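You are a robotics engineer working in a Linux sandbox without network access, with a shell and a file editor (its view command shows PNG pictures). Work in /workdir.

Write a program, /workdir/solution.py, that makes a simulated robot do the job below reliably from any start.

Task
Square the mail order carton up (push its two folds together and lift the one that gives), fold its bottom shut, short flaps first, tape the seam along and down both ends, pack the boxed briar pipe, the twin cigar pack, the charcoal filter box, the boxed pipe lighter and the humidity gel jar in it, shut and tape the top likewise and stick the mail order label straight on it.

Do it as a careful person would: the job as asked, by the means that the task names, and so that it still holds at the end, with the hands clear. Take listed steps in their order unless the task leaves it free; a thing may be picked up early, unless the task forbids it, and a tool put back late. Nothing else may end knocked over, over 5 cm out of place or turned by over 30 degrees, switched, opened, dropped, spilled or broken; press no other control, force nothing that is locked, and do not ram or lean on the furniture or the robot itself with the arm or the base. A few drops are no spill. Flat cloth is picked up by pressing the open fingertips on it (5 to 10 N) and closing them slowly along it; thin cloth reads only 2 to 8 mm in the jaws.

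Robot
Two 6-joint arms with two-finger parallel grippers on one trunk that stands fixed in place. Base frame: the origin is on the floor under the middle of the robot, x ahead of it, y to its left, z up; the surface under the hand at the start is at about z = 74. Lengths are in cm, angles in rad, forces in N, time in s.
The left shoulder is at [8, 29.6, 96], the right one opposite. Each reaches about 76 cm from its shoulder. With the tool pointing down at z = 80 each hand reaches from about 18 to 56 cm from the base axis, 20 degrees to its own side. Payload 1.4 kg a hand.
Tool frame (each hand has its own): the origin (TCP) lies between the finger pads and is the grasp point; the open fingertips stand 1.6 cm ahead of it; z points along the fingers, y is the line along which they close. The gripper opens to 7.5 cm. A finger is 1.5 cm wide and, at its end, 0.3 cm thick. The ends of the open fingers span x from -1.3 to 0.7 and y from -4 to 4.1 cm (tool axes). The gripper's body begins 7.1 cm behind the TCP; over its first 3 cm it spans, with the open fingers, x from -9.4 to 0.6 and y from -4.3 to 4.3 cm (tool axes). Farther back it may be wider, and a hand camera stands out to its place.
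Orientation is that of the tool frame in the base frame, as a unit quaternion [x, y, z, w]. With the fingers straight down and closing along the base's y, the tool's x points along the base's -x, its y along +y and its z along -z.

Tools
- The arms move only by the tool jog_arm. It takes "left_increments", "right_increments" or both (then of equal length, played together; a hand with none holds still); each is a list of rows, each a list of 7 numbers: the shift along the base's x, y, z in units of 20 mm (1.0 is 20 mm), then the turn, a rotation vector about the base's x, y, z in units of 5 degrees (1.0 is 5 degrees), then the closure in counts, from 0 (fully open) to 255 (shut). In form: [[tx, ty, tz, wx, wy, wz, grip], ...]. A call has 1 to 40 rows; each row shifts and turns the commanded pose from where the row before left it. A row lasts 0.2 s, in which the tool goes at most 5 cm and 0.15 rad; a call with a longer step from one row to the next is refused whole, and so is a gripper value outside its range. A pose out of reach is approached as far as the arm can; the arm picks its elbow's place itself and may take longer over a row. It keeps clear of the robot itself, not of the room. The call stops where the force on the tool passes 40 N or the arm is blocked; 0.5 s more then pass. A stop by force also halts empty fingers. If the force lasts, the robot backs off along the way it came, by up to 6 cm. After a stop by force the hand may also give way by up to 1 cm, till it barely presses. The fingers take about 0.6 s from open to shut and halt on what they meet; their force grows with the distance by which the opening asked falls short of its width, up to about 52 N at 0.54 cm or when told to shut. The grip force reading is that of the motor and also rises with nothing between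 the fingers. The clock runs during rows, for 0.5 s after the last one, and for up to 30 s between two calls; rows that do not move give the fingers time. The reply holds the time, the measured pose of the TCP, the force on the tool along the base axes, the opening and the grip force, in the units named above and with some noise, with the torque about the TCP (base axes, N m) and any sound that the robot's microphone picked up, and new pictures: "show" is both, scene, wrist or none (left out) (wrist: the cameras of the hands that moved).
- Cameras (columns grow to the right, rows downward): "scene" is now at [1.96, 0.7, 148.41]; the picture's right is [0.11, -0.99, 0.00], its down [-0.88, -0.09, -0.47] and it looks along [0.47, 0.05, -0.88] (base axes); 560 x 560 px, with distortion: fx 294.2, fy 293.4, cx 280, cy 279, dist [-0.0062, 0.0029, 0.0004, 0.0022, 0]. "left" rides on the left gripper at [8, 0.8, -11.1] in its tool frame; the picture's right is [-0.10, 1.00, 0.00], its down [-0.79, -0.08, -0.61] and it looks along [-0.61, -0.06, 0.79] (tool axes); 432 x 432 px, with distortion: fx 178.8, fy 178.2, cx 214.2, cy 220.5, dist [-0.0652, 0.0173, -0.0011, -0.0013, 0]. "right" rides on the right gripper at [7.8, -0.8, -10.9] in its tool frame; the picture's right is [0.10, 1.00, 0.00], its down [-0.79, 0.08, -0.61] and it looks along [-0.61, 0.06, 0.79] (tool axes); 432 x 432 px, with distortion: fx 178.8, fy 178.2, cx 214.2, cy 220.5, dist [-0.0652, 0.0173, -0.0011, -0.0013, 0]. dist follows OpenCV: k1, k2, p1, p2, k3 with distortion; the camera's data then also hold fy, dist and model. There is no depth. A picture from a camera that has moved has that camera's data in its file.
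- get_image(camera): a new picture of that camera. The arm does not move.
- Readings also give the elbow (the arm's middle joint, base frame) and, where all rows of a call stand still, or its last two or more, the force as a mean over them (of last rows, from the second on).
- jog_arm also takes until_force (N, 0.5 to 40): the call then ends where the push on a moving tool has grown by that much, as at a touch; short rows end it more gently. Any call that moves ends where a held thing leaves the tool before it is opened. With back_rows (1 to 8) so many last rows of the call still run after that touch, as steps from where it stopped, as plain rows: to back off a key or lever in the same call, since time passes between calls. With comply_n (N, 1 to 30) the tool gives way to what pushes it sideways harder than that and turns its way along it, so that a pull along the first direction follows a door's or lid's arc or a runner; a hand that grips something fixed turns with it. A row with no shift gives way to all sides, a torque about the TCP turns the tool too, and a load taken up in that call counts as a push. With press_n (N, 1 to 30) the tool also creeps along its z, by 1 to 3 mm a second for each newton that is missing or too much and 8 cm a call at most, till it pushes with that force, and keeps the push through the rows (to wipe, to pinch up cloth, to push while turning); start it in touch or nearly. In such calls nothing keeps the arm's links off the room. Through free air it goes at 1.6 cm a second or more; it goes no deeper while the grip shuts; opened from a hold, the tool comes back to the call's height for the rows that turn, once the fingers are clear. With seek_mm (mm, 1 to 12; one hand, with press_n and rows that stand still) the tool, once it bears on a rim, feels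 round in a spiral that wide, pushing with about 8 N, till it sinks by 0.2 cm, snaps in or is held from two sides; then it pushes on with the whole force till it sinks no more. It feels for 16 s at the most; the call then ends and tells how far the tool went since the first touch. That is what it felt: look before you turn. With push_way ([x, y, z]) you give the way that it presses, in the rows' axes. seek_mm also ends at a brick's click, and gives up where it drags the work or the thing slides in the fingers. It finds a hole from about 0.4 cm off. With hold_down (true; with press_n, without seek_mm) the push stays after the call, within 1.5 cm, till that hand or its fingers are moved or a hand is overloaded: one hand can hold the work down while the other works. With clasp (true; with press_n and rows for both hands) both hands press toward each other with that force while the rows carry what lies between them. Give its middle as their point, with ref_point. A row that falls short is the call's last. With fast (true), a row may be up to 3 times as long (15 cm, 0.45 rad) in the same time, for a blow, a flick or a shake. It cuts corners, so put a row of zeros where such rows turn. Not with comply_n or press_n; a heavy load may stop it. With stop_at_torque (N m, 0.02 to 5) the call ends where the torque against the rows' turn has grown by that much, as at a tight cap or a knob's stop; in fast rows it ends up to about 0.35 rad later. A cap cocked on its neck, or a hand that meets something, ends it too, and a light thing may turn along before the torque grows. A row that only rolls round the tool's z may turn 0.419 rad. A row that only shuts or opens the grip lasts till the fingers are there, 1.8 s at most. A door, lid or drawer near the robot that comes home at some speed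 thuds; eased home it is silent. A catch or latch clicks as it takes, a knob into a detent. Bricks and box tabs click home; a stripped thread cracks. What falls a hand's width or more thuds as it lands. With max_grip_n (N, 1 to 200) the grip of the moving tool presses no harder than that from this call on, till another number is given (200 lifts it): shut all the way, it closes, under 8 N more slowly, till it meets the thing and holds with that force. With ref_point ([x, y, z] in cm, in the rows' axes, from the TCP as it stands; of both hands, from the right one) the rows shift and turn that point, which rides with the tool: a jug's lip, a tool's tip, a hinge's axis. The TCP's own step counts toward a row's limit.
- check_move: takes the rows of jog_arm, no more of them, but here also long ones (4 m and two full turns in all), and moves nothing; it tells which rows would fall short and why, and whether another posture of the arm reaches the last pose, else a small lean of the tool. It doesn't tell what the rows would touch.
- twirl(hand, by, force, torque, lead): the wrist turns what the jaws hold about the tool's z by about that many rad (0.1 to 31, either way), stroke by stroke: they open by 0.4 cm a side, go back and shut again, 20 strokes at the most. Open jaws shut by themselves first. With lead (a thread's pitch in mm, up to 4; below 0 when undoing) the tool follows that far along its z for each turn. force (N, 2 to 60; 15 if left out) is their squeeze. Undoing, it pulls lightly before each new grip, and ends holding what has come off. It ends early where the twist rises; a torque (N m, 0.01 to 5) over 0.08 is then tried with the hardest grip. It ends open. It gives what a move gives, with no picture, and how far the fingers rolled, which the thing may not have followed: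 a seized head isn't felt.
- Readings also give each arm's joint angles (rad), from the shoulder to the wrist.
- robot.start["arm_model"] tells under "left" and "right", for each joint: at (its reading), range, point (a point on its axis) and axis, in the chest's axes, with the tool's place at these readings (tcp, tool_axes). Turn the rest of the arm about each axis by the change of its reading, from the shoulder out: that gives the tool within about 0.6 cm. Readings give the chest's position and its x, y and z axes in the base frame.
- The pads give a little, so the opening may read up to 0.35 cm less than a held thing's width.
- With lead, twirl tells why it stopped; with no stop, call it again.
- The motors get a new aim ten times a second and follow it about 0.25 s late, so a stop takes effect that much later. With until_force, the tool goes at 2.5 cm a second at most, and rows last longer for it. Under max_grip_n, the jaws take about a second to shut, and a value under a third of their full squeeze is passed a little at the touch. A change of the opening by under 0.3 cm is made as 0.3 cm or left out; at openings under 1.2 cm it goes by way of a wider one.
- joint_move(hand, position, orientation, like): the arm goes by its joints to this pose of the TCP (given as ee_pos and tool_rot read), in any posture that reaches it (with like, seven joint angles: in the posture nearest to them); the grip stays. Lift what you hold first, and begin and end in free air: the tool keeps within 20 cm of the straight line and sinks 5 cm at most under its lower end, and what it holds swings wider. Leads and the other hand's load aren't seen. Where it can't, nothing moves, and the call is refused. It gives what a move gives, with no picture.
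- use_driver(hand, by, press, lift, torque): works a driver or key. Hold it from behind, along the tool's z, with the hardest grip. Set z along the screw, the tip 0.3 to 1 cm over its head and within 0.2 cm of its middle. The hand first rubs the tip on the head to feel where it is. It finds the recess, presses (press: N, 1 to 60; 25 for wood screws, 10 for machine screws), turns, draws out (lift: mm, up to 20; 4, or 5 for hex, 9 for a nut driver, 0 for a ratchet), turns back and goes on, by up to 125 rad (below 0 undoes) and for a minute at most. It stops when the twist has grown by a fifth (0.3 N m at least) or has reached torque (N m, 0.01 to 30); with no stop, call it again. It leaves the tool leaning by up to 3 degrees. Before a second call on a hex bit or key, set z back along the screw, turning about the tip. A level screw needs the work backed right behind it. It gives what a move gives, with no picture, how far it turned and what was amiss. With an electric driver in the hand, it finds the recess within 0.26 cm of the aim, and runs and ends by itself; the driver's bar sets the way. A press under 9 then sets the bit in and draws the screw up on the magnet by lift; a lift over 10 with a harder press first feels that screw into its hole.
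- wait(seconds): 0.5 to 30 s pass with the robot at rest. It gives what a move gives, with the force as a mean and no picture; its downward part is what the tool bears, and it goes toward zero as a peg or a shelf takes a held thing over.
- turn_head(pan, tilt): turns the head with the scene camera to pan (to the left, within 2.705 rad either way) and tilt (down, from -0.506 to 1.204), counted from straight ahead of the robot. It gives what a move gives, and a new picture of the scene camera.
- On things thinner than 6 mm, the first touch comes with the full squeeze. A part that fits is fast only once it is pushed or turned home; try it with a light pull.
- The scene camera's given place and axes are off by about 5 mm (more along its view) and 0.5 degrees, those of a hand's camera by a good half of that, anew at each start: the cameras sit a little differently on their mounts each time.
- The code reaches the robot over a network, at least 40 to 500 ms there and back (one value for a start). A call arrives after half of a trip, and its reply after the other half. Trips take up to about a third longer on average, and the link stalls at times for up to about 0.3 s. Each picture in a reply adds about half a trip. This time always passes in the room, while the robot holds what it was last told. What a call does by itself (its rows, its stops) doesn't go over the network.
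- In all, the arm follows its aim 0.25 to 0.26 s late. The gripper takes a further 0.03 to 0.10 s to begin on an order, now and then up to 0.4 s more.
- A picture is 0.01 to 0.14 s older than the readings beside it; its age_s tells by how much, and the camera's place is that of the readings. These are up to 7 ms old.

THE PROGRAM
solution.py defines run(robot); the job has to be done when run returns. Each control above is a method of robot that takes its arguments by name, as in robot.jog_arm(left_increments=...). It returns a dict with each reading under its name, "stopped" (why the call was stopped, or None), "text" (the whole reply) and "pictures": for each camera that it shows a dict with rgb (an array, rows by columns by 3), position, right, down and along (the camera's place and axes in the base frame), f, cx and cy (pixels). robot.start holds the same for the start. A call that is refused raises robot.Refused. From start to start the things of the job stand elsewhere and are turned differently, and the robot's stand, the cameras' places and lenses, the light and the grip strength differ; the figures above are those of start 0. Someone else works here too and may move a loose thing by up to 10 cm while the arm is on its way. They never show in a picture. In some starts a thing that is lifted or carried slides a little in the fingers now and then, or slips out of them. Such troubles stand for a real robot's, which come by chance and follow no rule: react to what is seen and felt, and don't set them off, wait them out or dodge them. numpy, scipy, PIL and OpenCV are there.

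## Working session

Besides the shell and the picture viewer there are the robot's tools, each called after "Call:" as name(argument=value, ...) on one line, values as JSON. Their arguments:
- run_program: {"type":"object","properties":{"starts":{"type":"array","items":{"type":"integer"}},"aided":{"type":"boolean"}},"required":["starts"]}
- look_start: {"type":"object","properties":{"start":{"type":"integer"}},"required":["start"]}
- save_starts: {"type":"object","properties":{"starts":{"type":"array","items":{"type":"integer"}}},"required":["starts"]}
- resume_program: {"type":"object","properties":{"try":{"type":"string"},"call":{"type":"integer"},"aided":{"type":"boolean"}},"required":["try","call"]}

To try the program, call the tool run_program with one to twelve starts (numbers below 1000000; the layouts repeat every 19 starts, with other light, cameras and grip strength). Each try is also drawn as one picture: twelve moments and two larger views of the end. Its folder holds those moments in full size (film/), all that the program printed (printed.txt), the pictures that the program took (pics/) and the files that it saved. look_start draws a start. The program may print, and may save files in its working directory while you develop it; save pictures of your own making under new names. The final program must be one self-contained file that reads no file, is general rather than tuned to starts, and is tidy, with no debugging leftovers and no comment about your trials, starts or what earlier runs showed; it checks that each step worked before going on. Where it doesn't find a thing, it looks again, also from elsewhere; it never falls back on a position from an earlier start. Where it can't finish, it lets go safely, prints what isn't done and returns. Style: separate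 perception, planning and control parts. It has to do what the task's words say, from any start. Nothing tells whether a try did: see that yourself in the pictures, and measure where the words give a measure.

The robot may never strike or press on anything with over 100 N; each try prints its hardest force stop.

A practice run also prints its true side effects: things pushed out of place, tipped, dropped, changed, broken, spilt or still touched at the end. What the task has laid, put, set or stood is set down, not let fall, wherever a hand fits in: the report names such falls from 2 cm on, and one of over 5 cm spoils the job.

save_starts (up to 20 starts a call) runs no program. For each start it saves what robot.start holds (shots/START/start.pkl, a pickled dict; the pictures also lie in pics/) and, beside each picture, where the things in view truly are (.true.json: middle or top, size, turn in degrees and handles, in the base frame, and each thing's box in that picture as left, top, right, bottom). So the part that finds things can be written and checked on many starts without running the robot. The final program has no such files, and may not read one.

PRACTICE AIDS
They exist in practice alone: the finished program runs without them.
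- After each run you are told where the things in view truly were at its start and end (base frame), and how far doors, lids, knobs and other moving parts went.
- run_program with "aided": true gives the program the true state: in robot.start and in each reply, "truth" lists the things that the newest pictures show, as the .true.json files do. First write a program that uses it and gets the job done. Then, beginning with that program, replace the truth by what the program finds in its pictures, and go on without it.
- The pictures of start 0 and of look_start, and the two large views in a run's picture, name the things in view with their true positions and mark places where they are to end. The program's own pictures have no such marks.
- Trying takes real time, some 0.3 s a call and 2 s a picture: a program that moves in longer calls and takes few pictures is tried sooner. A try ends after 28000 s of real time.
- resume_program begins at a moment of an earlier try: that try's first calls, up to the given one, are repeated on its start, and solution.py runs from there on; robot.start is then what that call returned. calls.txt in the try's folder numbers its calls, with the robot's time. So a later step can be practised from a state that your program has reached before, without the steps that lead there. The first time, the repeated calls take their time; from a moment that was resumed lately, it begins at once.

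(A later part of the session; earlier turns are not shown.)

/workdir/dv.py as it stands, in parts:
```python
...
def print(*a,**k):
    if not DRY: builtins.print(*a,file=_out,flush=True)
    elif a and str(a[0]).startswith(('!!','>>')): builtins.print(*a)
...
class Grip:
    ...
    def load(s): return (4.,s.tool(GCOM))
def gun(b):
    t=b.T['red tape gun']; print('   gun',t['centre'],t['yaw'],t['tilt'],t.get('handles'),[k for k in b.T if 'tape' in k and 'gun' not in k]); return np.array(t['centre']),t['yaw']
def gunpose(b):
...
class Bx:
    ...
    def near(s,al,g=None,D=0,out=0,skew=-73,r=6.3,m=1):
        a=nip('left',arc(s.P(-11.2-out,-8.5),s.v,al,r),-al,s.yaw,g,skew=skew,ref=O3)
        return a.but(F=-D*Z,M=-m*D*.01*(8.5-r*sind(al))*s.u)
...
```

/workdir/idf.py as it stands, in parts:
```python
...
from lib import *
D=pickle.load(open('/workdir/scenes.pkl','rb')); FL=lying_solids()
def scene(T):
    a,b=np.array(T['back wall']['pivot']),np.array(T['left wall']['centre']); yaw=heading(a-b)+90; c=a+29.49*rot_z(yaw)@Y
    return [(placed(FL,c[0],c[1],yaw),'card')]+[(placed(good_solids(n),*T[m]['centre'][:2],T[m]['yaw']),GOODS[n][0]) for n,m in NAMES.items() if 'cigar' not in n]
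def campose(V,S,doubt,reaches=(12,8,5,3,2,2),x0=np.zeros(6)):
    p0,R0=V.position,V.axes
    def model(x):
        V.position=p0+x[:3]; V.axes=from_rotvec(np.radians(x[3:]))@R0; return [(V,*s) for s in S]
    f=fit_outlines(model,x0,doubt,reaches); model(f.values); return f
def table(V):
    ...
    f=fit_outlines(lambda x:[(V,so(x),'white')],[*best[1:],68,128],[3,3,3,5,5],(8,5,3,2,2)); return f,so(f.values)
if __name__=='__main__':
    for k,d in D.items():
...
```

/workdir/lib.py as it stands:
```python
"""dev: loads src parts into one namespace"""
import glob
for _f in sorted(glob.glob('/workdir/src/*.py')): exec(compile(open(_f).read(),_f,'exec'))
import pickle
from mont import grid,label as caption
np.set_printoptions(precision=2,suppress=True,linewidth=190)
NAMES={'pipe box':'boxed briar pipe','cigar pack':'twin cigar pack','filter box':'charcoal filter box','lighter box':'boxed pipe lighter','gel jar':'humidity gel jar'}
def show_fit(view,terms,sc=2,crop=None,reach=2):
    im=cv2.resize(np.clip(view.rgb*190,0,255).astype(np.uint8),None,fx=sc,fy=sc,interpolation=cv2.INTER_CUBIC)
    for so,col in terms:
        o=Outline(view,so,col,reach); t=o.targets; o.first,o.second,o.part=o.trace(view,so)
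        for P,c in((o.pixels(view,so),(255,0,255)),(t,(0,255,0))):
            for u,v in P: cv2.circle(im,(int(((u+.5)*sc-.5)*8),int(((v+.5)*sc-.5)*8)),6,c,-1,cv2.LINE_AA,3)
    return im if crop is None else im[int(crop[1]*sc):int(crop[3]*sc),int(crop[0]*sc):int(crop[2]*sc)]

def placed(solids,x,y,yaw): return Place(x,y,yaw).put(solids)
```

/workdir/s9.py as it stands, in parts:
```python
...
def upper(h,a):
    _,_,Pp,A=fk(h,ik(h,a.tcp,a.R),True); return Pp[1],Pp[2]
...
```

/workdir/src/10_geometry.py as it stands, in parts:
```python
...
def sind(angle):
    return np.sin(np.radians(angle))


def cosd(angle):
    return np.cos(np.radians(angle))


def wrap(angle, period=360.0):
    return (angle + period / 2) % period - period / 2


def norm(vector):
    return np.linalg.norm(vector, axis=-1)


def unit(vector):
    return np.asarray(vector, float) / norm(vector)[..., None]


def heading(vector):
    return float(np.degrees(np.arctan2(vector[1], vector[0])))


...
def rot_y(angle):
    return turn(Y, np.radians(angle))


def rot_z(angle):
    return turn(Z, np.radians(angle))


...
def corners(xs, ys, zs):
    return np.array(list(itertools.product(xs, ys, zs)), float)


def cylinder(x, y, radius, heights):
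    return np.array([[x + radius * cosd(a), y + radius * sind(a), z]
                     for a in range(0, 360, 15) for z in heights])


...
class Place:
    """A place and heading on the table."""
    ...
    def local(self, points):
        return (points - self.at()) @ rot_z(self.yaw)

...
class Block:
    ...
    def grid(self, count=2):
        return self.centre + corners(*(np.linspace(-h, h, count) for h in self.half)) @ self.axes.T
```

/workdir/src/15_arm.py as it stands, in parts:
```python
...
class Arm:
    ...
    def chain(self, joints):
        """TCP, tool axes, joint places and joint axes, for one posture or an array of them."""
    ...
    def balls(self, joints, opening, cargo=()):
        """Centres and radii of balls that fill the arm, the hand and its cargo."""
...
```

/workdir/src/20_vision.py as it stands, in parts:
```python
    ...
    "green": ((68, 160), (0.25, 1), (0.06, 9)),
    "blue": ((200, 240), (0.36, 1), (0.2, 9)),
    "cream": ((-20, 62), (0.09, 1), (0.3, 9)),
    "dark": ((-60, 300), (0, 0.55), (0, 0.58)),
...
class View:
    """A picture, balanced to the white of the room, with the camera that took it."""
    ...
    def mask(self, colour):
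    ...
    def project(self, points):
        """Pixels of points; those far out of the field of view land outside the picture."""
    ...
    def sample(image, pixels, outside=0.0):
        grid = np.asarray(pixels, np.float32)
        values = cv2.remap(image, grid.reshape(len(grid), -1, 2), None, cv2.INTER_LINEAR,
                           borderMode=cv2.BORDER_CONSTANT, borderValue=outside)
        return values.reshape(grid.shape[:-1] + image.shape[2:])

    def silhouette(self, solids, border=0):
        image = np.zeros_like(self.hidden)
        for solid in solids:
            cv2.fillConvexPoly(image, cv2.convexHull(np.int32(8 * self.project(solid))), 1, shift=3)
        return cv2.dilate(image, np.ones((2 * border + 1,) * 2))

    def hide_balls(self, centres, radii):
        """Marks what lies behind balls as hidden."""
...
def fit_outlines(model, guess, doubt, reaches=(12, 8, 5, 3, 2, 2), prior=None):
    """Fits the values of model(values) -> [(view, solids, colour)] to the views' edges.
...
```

View /workdir/v/a.png

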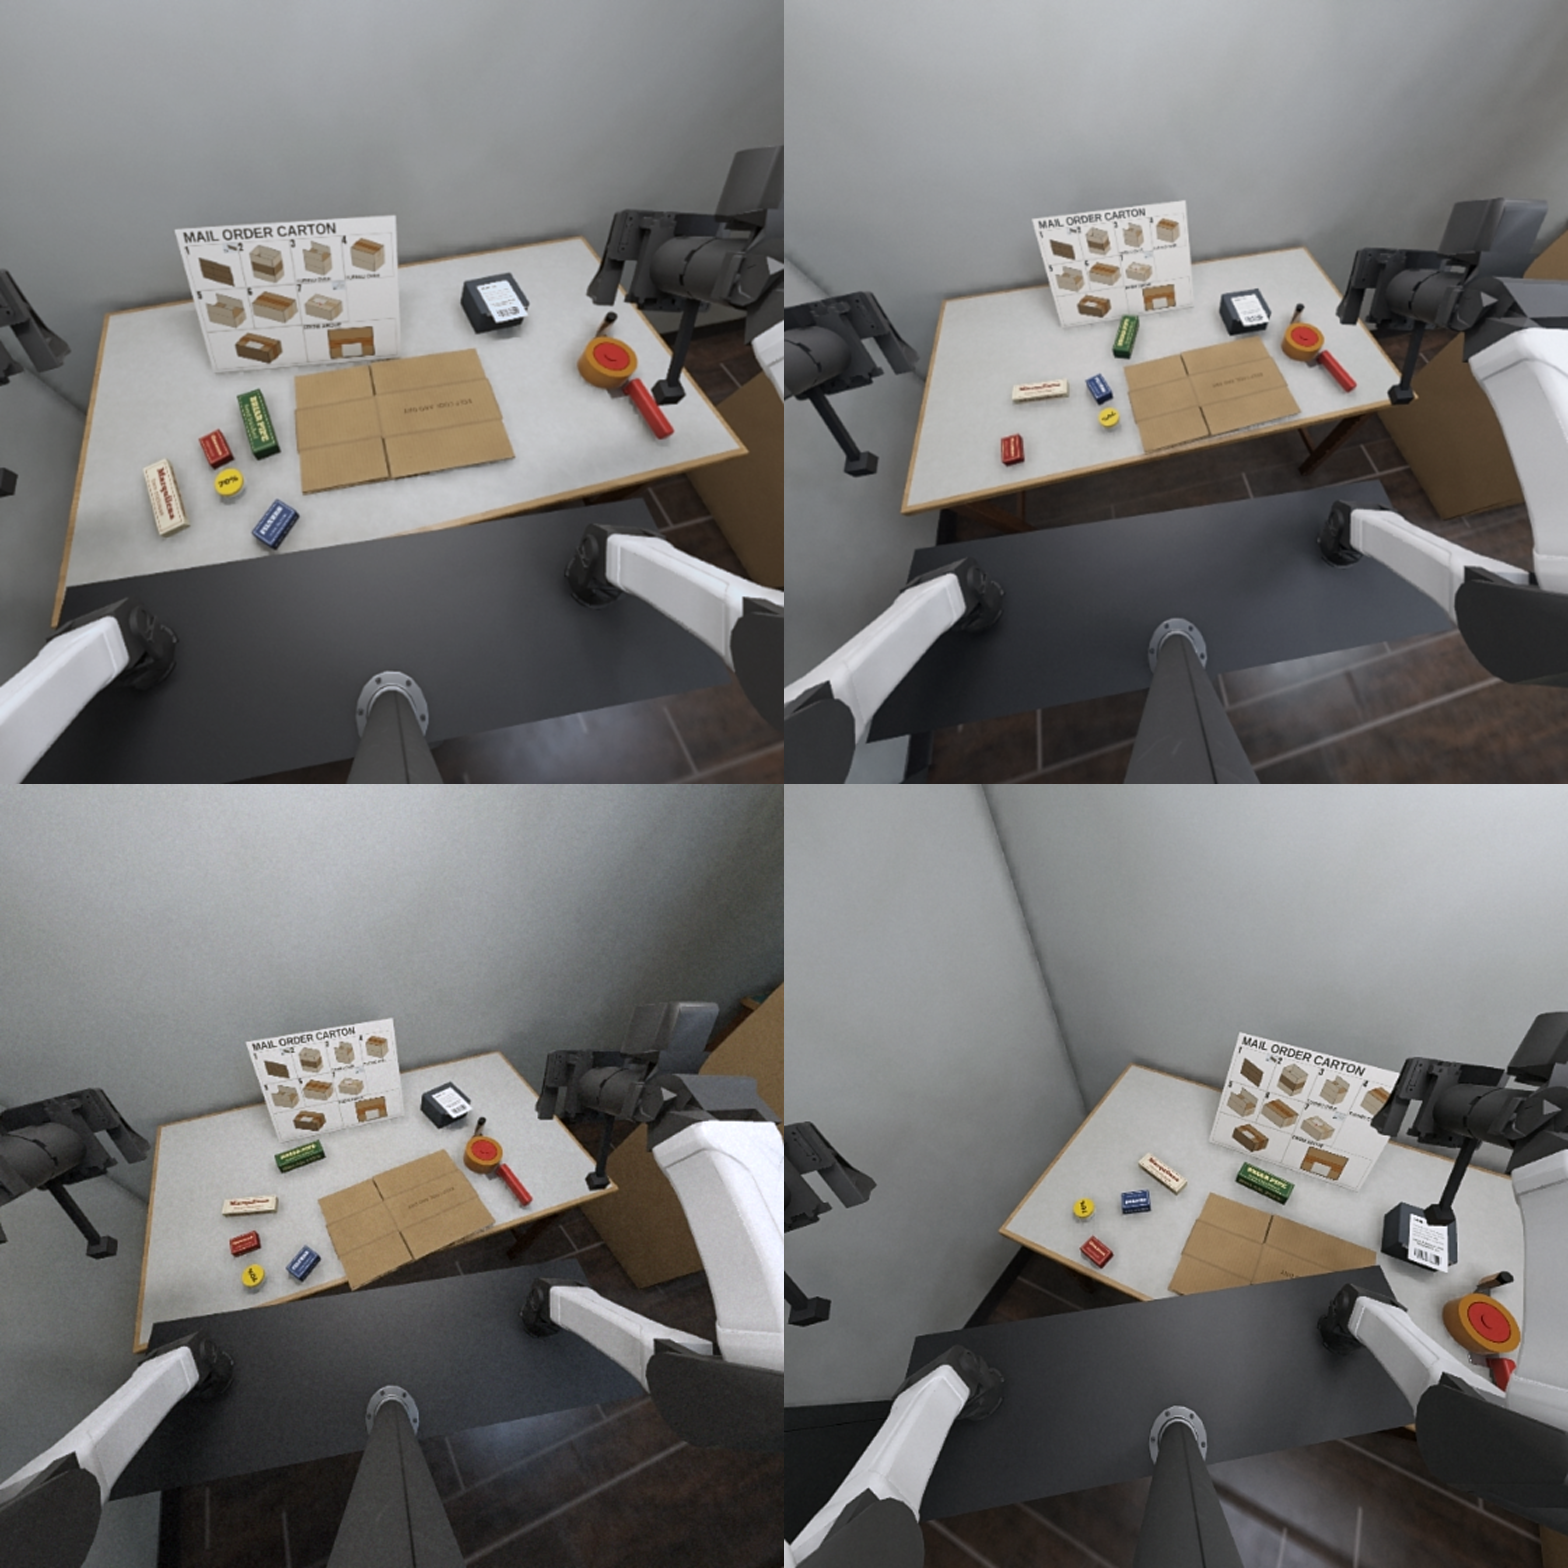

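```bash
cd /workdir && cat > t2.py <<'E'
from idf import *
acc=0
for k in (10,11,12,13,16):
    d=D[k]; V=View(d['pic']); campose(V,scene(d['T']),[.5,.5,.7,.5,.5,.5]); l=d['T']['leaflet']
    s,y=np.meshgrid(np.arange(29,-1,-1.),np.arange(22,-23,-1.),indexing='ij'); P=np.stack([-9.6+s*sind(25),y,s*cosd(25)],-1)
    acc=acc+V.sample(V.mask('cream'),V.project(placed([P],*l['centre'][:2],l['yaw']+90)[0]))
for r,row in zip(range(29,-1,-1),acc): print(f'{r:2d}',''.join(' .:+*#'[int(v+.5)] for v in row))
print('   ',''.join('|' if y%5==0 else ' ' for y in range(21,-23,-1)))
E
python t2.py
```

```text
29                                              
28                                              
27            .                        .        
26                +##:.      +#+     :####.     
25      +         #####.    #####    ######:    
24     .###:     :#####+    #####.   ######+    
23     .#####.   +#####*    #####    ######:    
22      #####:   :#####+    #####    *#####+    
21      :*###+   .#####:     *##:      +##+     
20        .*#:     :##:                         
19                                             .
18                 :                           .
17 ::    *##.    *###*.                         
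16 .   ::#####  +#######:   +*:               .:
15 +.  #######  #########  ##+*##.            .:
14 :.  #######. #########  #######            .:
13     #######  *######## .#######.             
12     .*####*    .#####   :######              
11        **+        :        *#+               
10                                              
 9           **:                ...  ..         
 8         :#####+.           +#########:       
 7        .#########          *#########+       
 6        +##*.*####:         ###########       
 5        *#########:         ###########       
 4        :#########.         ####...####       
 3          .######:          *###   ####       
 2            .+##            *###...###*       
 1                             ...    ::        
 0   ..                                         
     |    |    |    |    |    |    |    |    |  
```

```bash
cd /workdir && cat > src/25_things.py <<'E'
# ======================================================================================
# Perception: the things of the job
# ======================================================================================

LENGTH, WIDTH, WALL, FLAP, BOARD = 25.0, 17.0, 10.1, 8.6, 0.35
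TABLE_SIZE, TABLE_RIM = np.array([70.0, 130.0]), 1.4
LABEL_LENGTH, LABEL_WIDTH, FEEDER_HEIGHT = 11.4, 7.6, 7.5
PLATE = corners((-20, 15), (-42, 42), (87.5, 89))
TABLE_TOP = corners(*[(-half, half) for half in TABLE_SIZE / 2 - TABLE_RIM], (0,))
LABEL = corners((-LABEL_LENGTH / 2, LABEL_LENGTH / 2), (-LABEL_WIDTH / 2, LABEL_WIDTH / 2), (0,))
PIPE, CIGARS, FILTERS, LIGHTER, JAR = GOODS = "pipe box", "cigar pack", "filter box", "lighter box", "gel jar"
FLAT, GUN, FEEDER, LEAFLET = "flat carton", "tape gun", "label feeder", "leaflet"


def tube_solids(shear=90.0, upper=(0, 0, 0, 0), lower=(0, 0, 0, 0)):
    """The carton's boards about its middle, the tube along z and the long walls along y.

    The flaps' bends are listed for the near, right, far and left wall.
    """
    skew = WIDTH / 2 * np.array([sind(shear), -cosd(shear), 0])
    folds = [LENGTH / 2 * a * Y + b * skew for a, b in ((1, -1), (-1, -1), (-1, 1), (1, 1))]
    solids = []
    for k in range(4):
        start, end = folds[k], folds[(k + 1) % 4]
        along, length = unit(end - start), norm(end - start)
        out = np.array([along[1], -along[0], 0])
        solids.append(start + corners((0, length), (0, BOARD), (-WALL / 2, WALL / 2)) @ [along, out, Z])
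        for up, bend in ((Z, upper[k]), (-Z, lower[k])):
            hinge = start + BOARD / 2 * out + (WALL / 2 - 0.4 * (k % 2)) * up
            axes = [along, cosd(bend) * out + sind(bend) * up, cosd(bend) * up - sind(bend) * out]
            solids.append(hinge + corners((0.3, length - 0.3), (-BOARD / 2, BOARD / 2), (0, FLAP)) @ axes)
    return solids


def lying_solids(shear):
    """The carton lying on its front wall, about that wall's middle."""
    lift = np.array([0, -WIDTH / 2 * cosd(shear), BOARD + WIDTH / 2 * sind(shear)])
    boards = [solid @ rot_y(-90).T + lift for solid in tube_solids(shear)]
    return [np.vstack(boards[k:k + 3]) for k in range(0, 12, 3)]


def probes(xs, ys, zs, gap=1.0):
    """Points on a box's top, and pairs of points round it of which one shows what is beside it."""
    def spread(span, inset):
        return np.linspace(span[0] + inset, span[1] - inset, 5)

    ring = [(x, y) for x in spread(xs, gap) for y in (ys[0] - gap, ys[1] + gap)]
    ring += [(x, y) for y in spread(ys, gap) for x in (xs[0] - gap, xs[1] + gap)]
    return (corners(spread(xs, gap / 2), spread(ys, gap / 2), zs[1:]),
            np.array([[(x, y, z) for z in zs] for x, y in ring]))


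@dataclass
class Shape:
    """How a thing looks: solids of one colour, its bounds and the probes that find it."""
    colour: str
    solids: list
    bounds: list
    inside: np.ndarray
    outside: np.ndarray
    period: float = 360.0
    step: float = 1.0

    @property
    def size(self):
        return np.ptp(np.vstack(self.bounds), axis=0)

    @classmethod
    def box(cls, colour, length, width, height, **changes):
        spans = (-length / 2, length / 2), (-width / 2, width / 2), (0, height)
        return replace(cls(colour, [corners(*spans)], [corners(*spans)], *probes(*spans), 180.0), **changes)

    @classmethod
    def flat_carton(cls):
        spans = (-13.6, 13.6), (-LENGTH / 2 - WIDTH, LENGTH / 2), (0, 1.2)
        return cls("card", lying_solids(2.2), [corners(*spans)], *probes(*spans, gap=2.0), 180.0, 2.0)

    @classmethod
    def gun(cls):
        handle = (-15.3, -3.6), (-2.65, -0.65), (1.4, 4.4)
        bounds = [corners(*handle), corners((-1.8, 9), (-4.5, 6.3), (0, 5.8)), corners((9, 15.4), (-6.3, -2), (0, 5.8))]
        inside, outside = probes(*handle, gap=1.4)
        return cls("gun", [cylinder(3.6, 0.9, 5.4, (0.5, 5.3)), corners(*handle)], bounds,
                   np.vstack([inside, cylinder(3.6, 0.9, 4.6, (5.3,))]),
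                   np.vstack([outside, cylinder(3.6, 0.9, 6.6, (0, 5.3)).reshape(-1, 2, 3)]))

    @classmethod
    def feeder(cls):
        """About the middle of the label, which hangs over the feeder's front."""
        body = (-2.3, 8.5), (-5.8, 5.8), (0, FEEDER_HEIGHT)
        margins = np.vstack([corners((0, 2, 4, 6), (-4.8, 4.8), body[2][1:]), corners((7,), (-4, 0, 4), body[2][1:])])
        paper = corners((-1, 1, 3, 4.8), (-3, 0, 3), body[2][1:] * 2).reshape(-1, 2, 3)
        return cls("dark", [corners(*body)], [corners((-5.7, 8.5), (-6, 6), body[2])], margins,
                   np.vstack([paper, probes(*body, gap=1.5)[1]]))

    @classmethod
    def leaflet(cls):
        """It leans back and shows three rows of brown drawings."""
        drawings = [(23, y) for y in (15.5, 5.2, -5.2, -15.5)] + [(14, y) for y in (15.3, 5, -5)] + [(6.5, 10), (6.5, -10)]
        gaps = [(up, y) for up in (23, 14) for y in (10.3, 0, -10.3)] + [(14, -15.5), (6, 0), (6, 18), (6, -18)]
        gaps += [(19, y) for y in (15.5, 5.2, -5.2, -15.5)] + [(10, 12), (10, -12), (0.5, 10), (0.5, -10)]

        def on_face(spots):
            return np.array([[(up * sind(25) - 9.6, y + aside, up * cosd(25)) for aside in (-1, 1)] for up, y in spots])

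        sheet = corners((0, 6), (-21, 21), (0, 29.5)) @ rot_y(25).T - 9.6 * X
        return cls("cream", [sheet[:4]], [sheet], on_face(drawings).reshape(-1, 3), on_face(gaps), 60.0)


SHAPES = {
    FLAT: Shape.flat_carton(),
    GUN: Shape.gun(),
    FEEDER: Shape.feeder(),
    PIPE: Shape.box("green", 14.0, 4.8, 3.8),
    JAR: Shape.box("yellow", 4.9, 4.9, 3.9, solids=[cylinder(0, 0, 2.45, (2.9, 3.9))], period=10.0),
    FILTERS: Shape.box("blue", 7.0, 4.5, 3.5),
    LIGHTER: Shape.box("red", 6.5, 4.2, 2.8),
    LEAFLET: Shape.leaflet(),
    CIGARS: Shape.box("cream", 14.0, 4.4, 2.6),
}


def outline_terms(view, name, place):
    terms = [(view, place.put(SHAPES[name].solids), SHAPES[name].colour)]
    return terms + [(view, place.put([LABEL + FEEDER_HEIGHT * Z]), "white")] * (name == FEEDER)


def find_table(view):
    """The table by its thin wooden rim."""
    xs, ys = np.meshgrid(np.arange(-30, 125.0), np.arange(-115, 115.0), indexing="ij")
    points = np.stack([xs, ys, 0 * xs + TABLE_Z], -1)
    wood = view.sample(view.mask("card"), view.project(points))
    rim = points[cv2.morphologyEx(wood, cv2.MORPH_TOPHAT, np.ones((6, 6))) > 0.4]
    guesses = []
    for yaw in np.arange(-60, 60.0):
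        score, middle = 0, ZERO.copy()
        for k, size in enumerate(TABLE_SIZE.astype(int)):
            counts = np.bincount((rim @ rot_z(yaw)[:, k] + 200).astype(int), minlength=400)
            lines = np.sqrt(np.convolve(counts, np.ones(3), "same"))
            pairs = lines[:-size] + lines[size:]
            score, middle[k] = score + pairs.max(), pairs.argmax() - 199.5 + size / 2
        guesses.append((score, *(rot_z(yaw) @ middle)[:2], yaw))
    fit = fit_outlines(lambda values: [(view, Place(*values).put([TABLE_TOP]), "white")], max(guesses)[1:], (3, 3, 3))
    return Place(*fit.values) if fit.support > 0.35 else None


def find_thing(view, name, table, known=(), near=None):
    """Searches the table, or the surroundings of `near`, but not what the known solids cover."""
    shape = SHAPES[name]
    free = (1 - view.hidden) * (1 - view.silhouette(known, 1))
    evidence = (2 * view.mask(shape.colour) - 1) * free - 0.3 * (1 - free)
    spots, = table.put([corners(*(np.arange(-half, half, shape.step) for half in TABLE_SIZE / 2 - 2), (0,))])
    if near is not None:
        spots = spots[norm(spots - near.at()) < 16]

    def seen(points, yaw):
        places = spots[:, None] + points.reshape(-1, 3) @ rot_z(yaw).T
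        return view.sample(evidence, view.project(places), -0.3).reshape(len(spots), *points.shape[:-1])

    spots = spots[np.argsort(-seen(shape.inside, table.yaw).mean(1))[:400]]
    yaws = table.yaw + np.arange(-shape.period / 2, shape.period / 2, 7.5)
    scores = np.array([seen(shape.inside, yaw).mean(1) - seen(shape.outside, yaw).min(2).mean(1) for yaw in yaws]) / 2
    turned, spot = np.unravel_index(scores.argmax(), scores.shape)
    guess = Place(*spots[spot, :2], yaws[turned])
    if scores.max() < 0.35:
        return None
    if name == LEAFLET:
        return guess
    fit = fit_outlines(lambda values: outline_terms(view, name, Place(*values)), [*guess], (2, 2, 15), (6, 4, 3, 2, 2))
    return Place(*fit.values) if fit.support > 0.4 else None


E
python - <<'E'
s=open('/workdir/lib.py').read()
s=s.replace("def placed(","""def good_solids(n): return SHAPES[n].solids
def jq(d,h): return np.array(d[h+'_joint angles'])[[0,1,3,4,5,6]]
def tru(d): return {t['name'].replace('mail order ','').replace('carton ',''):t for t in d.get('truth',[])}
def placed(""")
open('/workdir/lib.py','w').write(s)
s=open('/workdir/idf.py').read()
s=s.replace('lying_solids()','lying_solids(2.2)').replace('GOODS[n][0]','SHAPES[n].colour'); open('/workdir/idf.py','w').write(s)
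E
cat > t2.py <<'E'
from idf import *; import time
def truthplaces(T):
    a,b=np.array(T['back wall']['pivot']),np.array(T['left wall']['centre']); yaw=heading(a-b)+90; c=a+29.49*rot_z(yaw)@Y
    P={n:Place(*T[m]['centre'][:2],T[m]['yaw']) for n,m in NAMES.items()}; P[FLAT]=Place(c[0],c[1],yaw)
    for n,m,o in((GUN,'red tape gun',0),(FEEDER,'label',90),(LEAFLET,'leaflet',90)):
        if m in T: P[n]=Place(*T[m]['centre'][:2],T[m]['yaw']+o)
    return P
if __name__=='__main__':
  print(list(SHAPES))
  for k,d in D.items():
    L=pickle.load(open(f'runs/05{5+(k>9)}_start{k}/log.pkl','rb'))[2]; t0=time.time()
    V=View(d['pic']); campose(V,scene(d['T']),[.5,.5,.7,.5,.5,.5]); V.hidden=V.silhouette([PLATE],3)
    for h in SIDE: c,r=Arm(h).balls(jq(L,h),7.5); V.hide_balls(c,r+1.5)
    tb=find_table(V); known=[]; P=truthplaces(d['T']); out=''
    for n in SHAPES:
        p=find_thing(V,n,tb,known)
        if p is None: out+=' | ---NONE-- '; continue
        known+=p.put(SHAPES[n].solids)
        out+=f' | {norm(p.at()-P[n].at()):4.1f} {wrap(p.yaw-P[n].yaw,SHAPES[n].period):5.1f}' if n in P else f' |({tb.local(p.at())[0]:3.0f} {p.yaw-tb.yaw:4.0f})'
    print(f'{k:2d}',out,round(time.time()-t0,1))
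E
python t2.py
```

```text
['flat carton', 'tape gun', 'label feeder', 'pipe box', 'gel jar', 'filter box', 'lighter box', 'leaflet', 'cigar pack']
 0  |  0.0   0.1 |  0.2   0.8 |  0.2   0.4 |  0.0  -0.2 |  0.0   2.0 | ---NONE--  |  0.1  -0.4 |( 17   -8) |  0.1   0.7 1.0
 1  |  0.0   0.1 |  0.1   0.4 |  0.1   0.2 |  0.1  -0.1 |  0.0  -0.5 |  0.3   4.5 |  0.0  -0.4 |( 22    0) |  0.1   0.3 0.9
 2  |  0.0   0.2 |  0.2   0.2 |  0.3   0.6 |  0.1   0.0 |  0.4  -2.0 | ---NONE--  |  0.1   1.2 |( 23    0) |  0.2   0.1 0.9
 3  |  0.0  -0.1 |  0.2  -0.1 |  0.2   0.7 |  0.0   0.1 |  0.1   3.4 | ---NONE--  |  0.0   0.9 |( 23   -8) |  0.1   0.2 0.9
 4  |  0.0   0.0 |  0.1   0.2 |  0.2   0.2 |  0.0   0.5 |  0.1   4.4 | ---NONE--  |  0.1   0.6 |( 22    0) |  0.1  -0.0 0.9
 5  |  0.1  -0.1 | ---NONE--  |  0.3   0.0 |  0.0   0.3 |  0.1   3.4 | ---NONE--  |  0.2   1.3 |( 22   -8) | ---NONE--  0.9
 6  |  0.1   0.1 |  0.1   0.0 |  0.1  -0.3 |  0.0  -0.6 |  0.1  -3.6 |  0.1   0.1 |  0.0  -0.3 |( 23   -8) |  0.2   0.4 0.9
 7  |  0.0   0.2 |  0.1   0.2 |  0.1   0.9 |  0.0  -0.2 |  0.5   2.7 | ---NONE--  |  0.0  -0.3 |( 21   -8) |  0.2   0.2 0.9
 8  |  0.0  -0.1 |  0.0   0.1 |  0.1   0.3 |  0.1  -0.6 |  0.1  -1.2 | ---NONE--  |  0.0   1.1 |( 23    0) |  0.9  -7.3 0.8
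 9  |  0.0   0.1 |  0.1   0.4 |  0.2   0.5 |  0.1  -0.1 |  0.1  -2.4 |  0.1   1.9 |  0.0  -1.2 |( 22    0) |  0.1  -0.4 0.9
10  |  0.0  -0.0 |  0.2  -0.0 |  0.0   1.0 |  0.1   0.2 |  0.0   3.9 |  0.4  -4.6 |  0.1  -0.6 |  1.2  -1.6 |  0.3   3.6 0.9
11  |  0.1   0.1 |  0.2   0.2 |  0.1   1.0 |  0.2   0.3 |  0.1  -1.9 |  0.5 -10.3 |  0.2  -0.5 |  0.9  -2.3 |  0.3   0.3 0.9
12  |  0.0   0.1 |  0.1   0.6 |  0.0   0.3 |  0.0   0.3 |  0.1  -0.1 | ---NONE--  |  0.0   0.6 |  1.5   0.1 |  0.1   0.0 0.8
13  |  0.0  -0.2 |  0.1   0.1 |  0.0 -179.3 |  0.1  -0.5 |  0.0   4.1 |  0.1  -0.1 |  0.0   0.3 |  1.0   2.6 |  0.1  -0.3 0.9
14  |  0.0   0.1 |  0.1  -0.0 |  0.1   0.1 |  0.0   0.2 |  0.2  -0.2 |  0.1  -0.4 |  0.0  -1.6 |( 21    0) | ---NONE--  0.9
15  |  0.0   0.0 | ---NONE--  |  0.2   1.0 |  0.1   0.9 |  0.1   0.6 |  2.0  -1.1 |  0.1   0.0 |( 23    0) |  0.1  -0.5 0.9
16  |  0.0   0.0 |  0.1  -0.1 |  0.2  -0.2 |  0.1   0.1 |  0.3   4.8 | ---NONE--  |  0.0  -0.8 |  1.1  -0.6 |  0.1   1.3 0.9Traceback (most recent call last):
  File "/workdir/t2.py", line 16, in <module>
    p=find_thing(V,n,tb,known)
  File "/workdir/src/25_things.py", line 152, in find_thing
    spots, = table.put([corners(*(np.arange(-half, half, shape.step) for half in TABLE_SIZE / 2 - 2), (0,))])
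             ^^^^^^^^^
AttributeError: 'NoneType' object has no attribute 'put'
```

```bash
cd /workdir && cp t2.py tfind.py && cat > t2.py <<'E'
from tfind import *
ims=[]
for n,ks in((FILTERS,(0,2,3,4,5,7,8,11,12,15)),(CIGARS,(5,8,14,10,0))):
  for k in ks:
    d=D[k]; V=View(d['pic']); campose(V,scene(d['T']),[.5,.5,.7,.5,.5,.5]); p=truthplaces(d['T'])[n]
    u,v=V.project(p.at(up=2)).astype(int); w=18 if n==FILTERS else 27; sl=np.s_[v-w:v+w,u-w:u+w]
    m=cv2.erode(V.silhouette(p.put(SHAPES[n].solids)),np.ones((3,3)))>0
    print(k,np.percentile(V.hsv[m],[5,25,50,95],axis=0).T.ravel())
    ims+=[cv2.resize(np.clip(x,0,255).astype(np.uint8),(144,144),interpolation=cv2.INTER_NEAREST) for x in(V.rgb[sl]*200,np.dstack([V.mask(SHAPES[n].colour)[sl]*255]*3))]
grid(ims,10)
E
python t2.py
```

```text
0 [221.52 223.89 224.53 230.46   0.13   0.23   0.31   0.4    0.28   0.58   0.65   1.  ]
2 [222.45 223.19 223.81 225.26   0.16   0.26   0.33   0.49   0.23   0.57   0.67   0.99]
3 [221.02 223.03 224.35 227.92   0.15   0.24   0.3    0.38   0.25   0.56   0.62   0.97]
4 [222.96 223.79 224.45 227.65   0.2    0.28   0.36   0.52   0.24   0.35   0.55   0.94]
5 [222.69 224.05 224.91 229.38   0.06   0.19   0.26   0.37   0.28   0.36   0.64   0.94]
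7 [221.96 223.6  224.42 227.86   0.15   0.24   0.34   0.45   0.27   0.41   0.64   0.99]
8 [222.99 223.63 224.38 228.98   0.14   0.24   0.32   0.42   0.32   0.4    0.67   0.91]
11 [221.99 223.39 224.29 229.61   0.18   0.26   0.33   0.48   0.28   0.48   0.66   0.99]
12 [221.41 222.87 223.61 226.3    0.14   0.24   0.31   0.42   0.28   0.51   0.63   0.98]
15 [222.9  223.83 224.54 228.13   0.16   0.25   0.33   0.44   0.24   0.32   0.57   0.96]
5 [22.97 30.39 35.36 48.24  0.07  0.1   0.13  0.32  0.51  0.82  1.04  1.13]
8 [21.49 28.06 32.96 45.96  0.08  0.11  0.14  0.29  0.59  0.85  1.03  1.1 ]
14 [21.61 29.41 34.54 43.37  0.13  0.15  0.18  0.3   0.46  0.8   1.05  1.18]
10 [18.36 25.66 32.32 47.19  0.11  0.13  0.15  0.29  0.58  0.89  1.1   1.21]
0 [18.51 32.68 36.95 45.4   0.11  0.13  0.15  0.32  0.64  0.87  1.02  1.13]
(432, 1440, 3)
```

View /workdir/v/a.png

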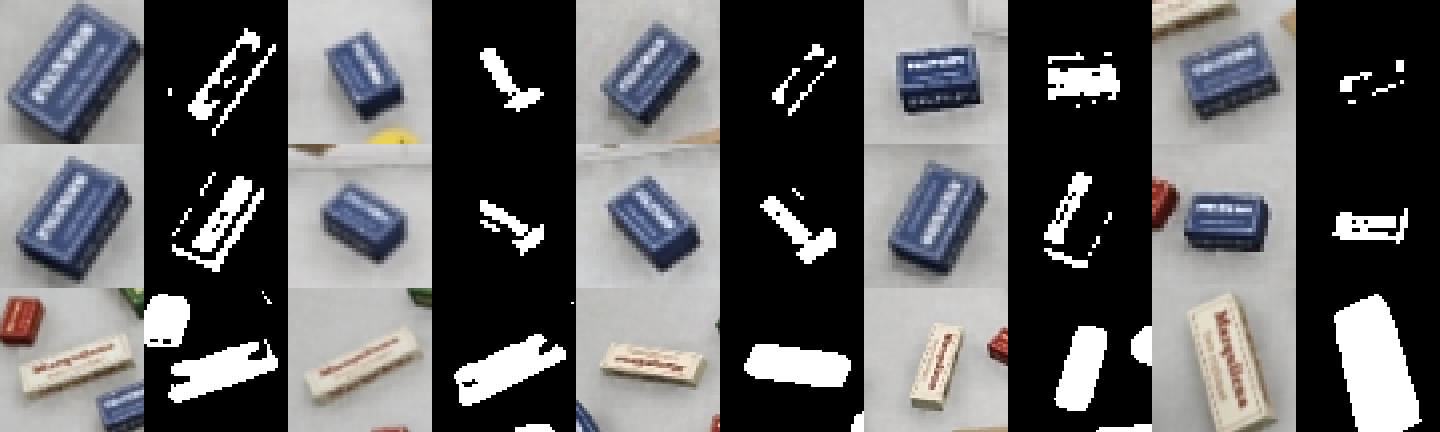

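```bash
cd /workdir && python - <<'E'
s=open('src/20_vision.py').read()
s=s.replace('"blue": ((200, 240), (0.36, 1), (0.2, 9))','"blue": ((205, 240), (0.15, 1), (0.12, 9))').replace('(0.09, 1), (0.3, 9)','(0.06, 1), (0.3, 9)')
open('src/20_vision.py','w').write(s)
s=open('src/25_things.py').read()
s=s.replace("np.vstack([paper, probes(*body, gap=1.5)[1]]))","np.vstack([paper, probes(*body, gap=1.5)[1]]), 180.0)")
s=s.replace("    return Place(*fit.values) if fit.support > 0.35","    global DBG; DBG=(0,fit.support)\n    return Place(*fit.values) if fit.support > 0.25").replace("    return Place(*fit.values) if fit.support > 0.4","    DBG=(scores.max(),fit.support)\n    return Place(*fit.values) if fit.support > 0.4").replace("    if scores.max() < 0.35","    global DBG; DBG=(scores.max(),0)\n    if scores.max() < 0.35")
open('src/25_things.py','w').write(s)
s=open('tfind.py').read()
s=s.replace("out=''","out=f'{DBG[1]:.2f}'").replace("        if p is None: out+=' | ---NONE-- '; continue","        out+=f' |{DBG[0]*9.9:.0f}{DBG[1]*9.4:.0f}'\n        if p is None: out+=' ---NONE--'; continue").replace("f' | {norm","f'{norm").replace("f' |({tb","f'({tb")
open('tfind.py','w').write(s)
E
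python tfind.py
```

```text
['flat carton', 'tape gun', 'label feeder', 'pipe box', 'gel jar', 'filter box', 'lighter box', 'leaflet', 'cigar pack']Traceback (most recent call last):
  File "/workdir/tfind.py", line 14, in <module>
    tb=find_table(V); known=[]; P=truthplaces(d['T']); out=f'{DBG[1]:.2f}'
                                                              ^^^
NameError: name 'DBG' is not defined
```

```bash
cd /workdir && sed -i 's/DBG/lib.DBG/g; s/import time/import time, lib/' tfind.py && python tfind.py
```

```text
['flat carton', 'tape gun', 'label feeder', 'pipe box', 'gel jar', 'filter box', 'lighter box', 'leaflet', 'cigar pack']
 0 0.78 |89 0.0   0.1 |75 0.6  -5.6 |108 0.2   0.4 |98 0.0  -0.2 |87 0.1   2.0 |108 0.1   0.2 |89 0.0  -0.3 |100( 16   -8) |109 0.0   0.7 1.0
 1 0.79 |89 0.0   0.1 |78 0.1   0.4 |108 0.1   0.2 |99 0.1  -0.1 |79 0.0  -0.5 |99 0.1   0.2 |109 0.0  -0.4 |100( 22    0) |99 0.1   0.3 0.9
 2 0.67 |78 0.0   0.1 |98 0.2   0.2 |99 0.3   0.6 |88 0.1   0.0 |79 0.4  -2.0 |99 0.0   0.6 |99 0.1   1.2 |100( 23    7) |89 0.2  -0.0 0.9
 3 0.69 |87 0.0  -0.1 |108 0.1  -0.1 |108 0.2   0.7 |89 0.0   0.1 |88 0.1   3.4 |99 0.0  -0.3 |99 0.0   0.9 |100( 22    0) |109 0.1   0.1 0.9
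 4 0.82 |89 0.0   0.0 |87 0.1   0.2 |108 0.2   0.2 |89 0.1   0.6 |88 0.1   4.4 |99 0.1  -1.2 |109 0.1   0.7 |100( 21    0) |99 0.1  -0.1 0.8
 5 0.81 |88 0.1  -0.1 |53 ---NONE-- |99 0.2   0.0 |99 0.0   0.3 |88 0.1   3.4 |108 0.0   0.0 |109 0.2   1.2 |100( 22   -8) |63 ---NONE-- 0.9
 6 0.86 |89 0.1   0.2 |79 0.1   0.0 |99 0.1  -0.3 |99 0.0  -0.5 |89 0.1  -3.5 |109 0.0  -0.2 |99 0.0  -0.3 |100( 22   -8) |109 0.1  -0.1 0.9
 7 0.86 |89 0.0   0.2 |97 0.1   0.2 |109 0.1   0.9 |89 0.0  -0.2 |88 0.5   2.6 |109 0.0  -0.1 |99 0.0  -0.3 |100( 21    0) |109 0.2   0.1 0.9
 8 0.73 |78 0.0  -0.1 |98 0.0   0.1 |99 0.0   0.4 |77 0.1  -0.5 |78 0.1  -1.2 |109 0.2  -0.9 |99 0.0   1.1 |100( 25    0) |109 0.1  -0.9 0.8
 9 0.80 |89 0.0   0.1 |98 0.1   0.4 |109 0.2   0.5 |88 0.1  -0.1 |88 0.1  -2.4 |109 0.1   0.5 |99 0.0  -1.2 |100( 22    0) |89 0.1  -0.5 0.9
10 0.74 |98 0.0  -0.0 |108 0.2  -0.0 |109 0.1   1.0 |78 0.1   0.2 |88 0.0   3.9 |99 0.1   0.0 |109 0.1  -0.6 |100 1.8   5.8 |109 0.0  -0.5 0.9
11 0.78 |89 0.1   0.0 |108 0.2   0.2 |109 0.1  -0.1 |88 0.2   0.3 |88 0.1  -1.9 |109 0.1  -0.0 |97 0.1  -0.5 |100 0.6  -2.3 |107 0.3   0.2 0.9
12 0.82 |89 0.0   0.1 |98 0.1   0.5 |108 0.0   0.3 |78 0.0   0.2 |78 0.1  -0.2 |99 0.0   0.1 |99 0.0   0.5 |100 1.0   0.2 |89 0.1   0.1 0.9
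13 0.82 |89 0.0  -0.2 |87 0.1   0.1 |109 0.1   1.2 |98 0.1  -0.5 |88 0.0   4.1 |109 0.0  -0.3 |89 0.0   0.3 |100 1.0   2.6 |99 0.1  -0.2 0.9
14 0.85 |89 0.0   0.2 |108 0.1  -0.0 |108 0.1   0.1 |89 0.0   0.2 |89 0.2  -0.1 |99 0.1  -0.5 |99 0.0  -1.6 |100( 22    0) |99 0.1  -0.2 0.9
15 0.74 |87 0.0  -0.0 |52 ---NONE-- |109 0.2   1.0 |99 0.1   0.9 |77 0.1   0.6 |109 0.0   1.8 |109 0.1   0.0 |100( 22    0) |108 0.1  -0.5 0.9
16 0.81 |99 0.0   0.0 |78 0.1  -0.1 |109 0.2  -0.2 |109 0.1   0.1 |79 0.3   4.8 |99 0.1  -0.7 |99 0.0  -0.8 |100 1.3  -0.6 |109 0.1   1.3 0.9Traceback (most recent call last):
  File "/workdir/tfind.py", line 16, in <module>
    p=find_thing(V,n,tb,known)
  File "/workdir/src/25_things.py", line 153, in find_thing
    spots, = table.put([corners(*(np.arange(-half, half, shape.step) for half in TABLE_SIZE / 2 - 2), (0,))])
             ^^^^^^^^^
AttributeError: 'NoneType' object has no attribute 'put'
```

```bash
cd /workdir && cat idf3.py wr.py | cut -c1-260; python - <<'E'
from lib import *
for q in pickle.load(open('calq.pkl','rb')): p,R,_,_=Arm(LEFT).chain(np.array(q)); print(np.array(q),p.round())
E
```

```text
from lib import *
O=[o for o in pickle.load(open('wr.pkl','rb')) if o['k']>=10 and o['sup']>.52 and o['spread'][:3].max()<.25]
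keys=sorted({(o['k'],o['h']) for o in O}); print(len(O))
for o in O:
    t,R,P,A=chain(o['h'],o['q']); o['J']=np.vstack([np.cross(A,o['p0']-P).T*np.pi/180,A.T]); o['M']=np.kron(np.eye(2),R)
    g=lambda c,n:(leverage(P,A,c)@-Z)*(np.arange(6)<n)
    o['G']=np.array([g(P[2],2),g(P[3],3),g(P[4],4),g(P[4]+10*R[:,2],6)-g(P[4],6),g(P[4]+10*R[:,0],6)-g(P[4],6),g(P[4]+10*R[:,1]*SIDE[o['h']],6)-g(P[4],6)])
    o['y']=np.r_[o['p']-o['p0'],np.degrees(to_rotvec(o['R']@o['R0'].T))]; o['lev']=t+1.6*R[:,2]-o['p0']; o['Rt']=R
def solve(own,common,prior,tag):
    no,nc=own(O[0]).shape[1],common(O[0]).shape[1]; N=len(keys)*no+nc; A=np.zeros((len(O),6,N))
    for a,o in zip(A,O): k=keys.index((o['k'],o['h'])); a[:,k*no:k*no+no]=own(o); a[:,N-nc:]=common(o)
    y=np.array([o['y'] for o in O]); w=np.ones((len(O),1))/np.array([.15]*3+[.25]*3)
    for _ in range(4):
        B=(A*w[...,None]).reshape(-1,N); x=np.linalg.solve(B.T@B+np.diag(1/np.r_[np.tile(prior,len(keys)),[100]*nc]**2),B.T@(y*w).ravel()); r=y-A@x
        w=1/np.array([.15]*3+[.25]*3)/np.sqrt(1+(norm(r)/np.median(norm(r))/2)[:,None]**4)
    tip=r[:,:3]+np.cross(np.radians(r[:,3:]),[o['lev'] for o in O])
    print(tag,'pos',np.median(norm(r[:,:3])).round(2),'rot',np.median(norm(r[:,3:])).round(2),'tip',np.percentile(norm(tip),[50,90]),'common',x[N-nc:])
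    return x[:N-nc].reshape(len(keys),no),r
base=lambda o:np.c_[o['J'],o['M']]; pr=[3]*6+[.3]*6
none=lambda o:np.zeros((6,0))
if __name__=='__main__':
    x,r=solve(base,none,pr,'offsets')
    FE=[(1,0),(1,1),(1,2),(1,3),(2,1),(2,2),(2,3),(3,2),(3,3),(3,4),(4,3),(4,4),(5,4),(5,5)]
    grav=lambda o:np.array([o['J'][:,j]*o['G'][m,j] for j,m in FE]).T
    x,r=solve(base,grav,pr,'grav')
    x2,r=solve(base,lambda o:np.c_[grav(o),o['J']*np.sign(o['q']-o['qp'])],pr,'grav+dir')
    for k,v in zip(keys,x): print(k,v)
import sys,pickle,glob; from dv import *; from builtins import print
np.set_printoptions(precision=2)
def L(r): return pickle.load(open(glob.glob(f'/workdir/runs/{r:03d}_*')[0]+'/log.pkl','rb'))
def wrench(d,h,c,sF=50,sM=5):
    """force and moment about c that hand h exerts"""
    q=q6(d[h+'_joint angles']); qc=ik(h,*d['cmd'][h]); tau=(qc-q)*KP; A=fk(h,q,True)[3]
    J=np.c_[np.array([torques(h,q,[(c,e)]) for e in np.eye(3)]).T,A]; W=1/np.array([.6,.8,.8,.15,.12,.1])
    N=np.vstack([J*W[:,None],np.diag([1/sF]*3+[1/sM]*3)]); x=np.linalg.lstsq(N,np.r_[tau*W,np.zeros(6)],rcond=None)[0]
    return x[:3],x[3:],np.sqrt(np.diag(np.linalg.inv(N.T@N)))[3:],tau
if __name__=='__main__':
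    l=L(34)
    for k in(105,107,108,109,110,111,112,113):
        H=np.array([46.7,-12,92.9]); print(k,l[k]['tag'],*wrench(l[k],'right',H),l[k]['right_moment'])
    for k in (111,112,113): print(k,*wrench(l[k],'left',np.array([31,3,92.9])))
    l=L(32)
    for k in(107,108,109): print(k,l[k]['tag'],*wrench(l[k],'right',np.array([46.7,-10,92.9])))
[ 0.21 -0.26  2.37  0.56  1.78  0.77] [33. 25. 91.]
[0.36 0.25 1.86 0.45 1.52 1.11] [46. 10. 93.]
[-0.18  0.26  2.14  0.78  0.79  0.96] [35. 21. 91.]
[-0.25  0.71  1.53  0.85  0.57  1.57] [51. 25. 93.]
[-0.08  0.28  1.31  1.38  1.25  1.16] [ 43.  24. 105.]
[0.47 0.74 1.1  1.28 1.93 0.8 ] [45. 13. 91.]
[ 0.62 -0.07  1.6   1.4   1.98  0.37] [ 30.  20. 106.]
[ 0.28 -0.17  1.65  1.39  1.15 -0.67] [ 28.  19. 107.]
[ 0.62 -0.26  2.16  1.09  1.83 -1.2 ] [29. 24. 97.]
[ 0.55  0.23  2.03  0.58  1.89 -1.63] [43. 19. 90.]
[ 0.26 -0.26  2.37  0.65  1.13 -1.7 ] [33. 20. 92.]
[ 0.29  0.38  1.85  0.34  1.02 -1.46] [50. 12. 90.]
[-0.29  0.36  1.58  1.09  0.96 -1.86] [46. 36. 94.]
[-0.47 -0.22  1.99  1.33  0.82 -1.78] [ 30.  33. 100.]
[ 0.37  0.42  1.3   1.41  1.64 -1.87] [45. 21. 99.]
[-0.47  0.35  2.08  1.37  0.57 -0.64] [27. 27. 94.]
[-0.35 -0.19  2.57  0.17  0.72  1.45] [36. 25. 96.]
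[ 0.47 -0.08  2.58 -0.12  1.34  1.35] [33.  7. 89.]
[-0.52 -0.15  1.91  1.28  1.16  1.86] [ 34.  34. 103.]
```

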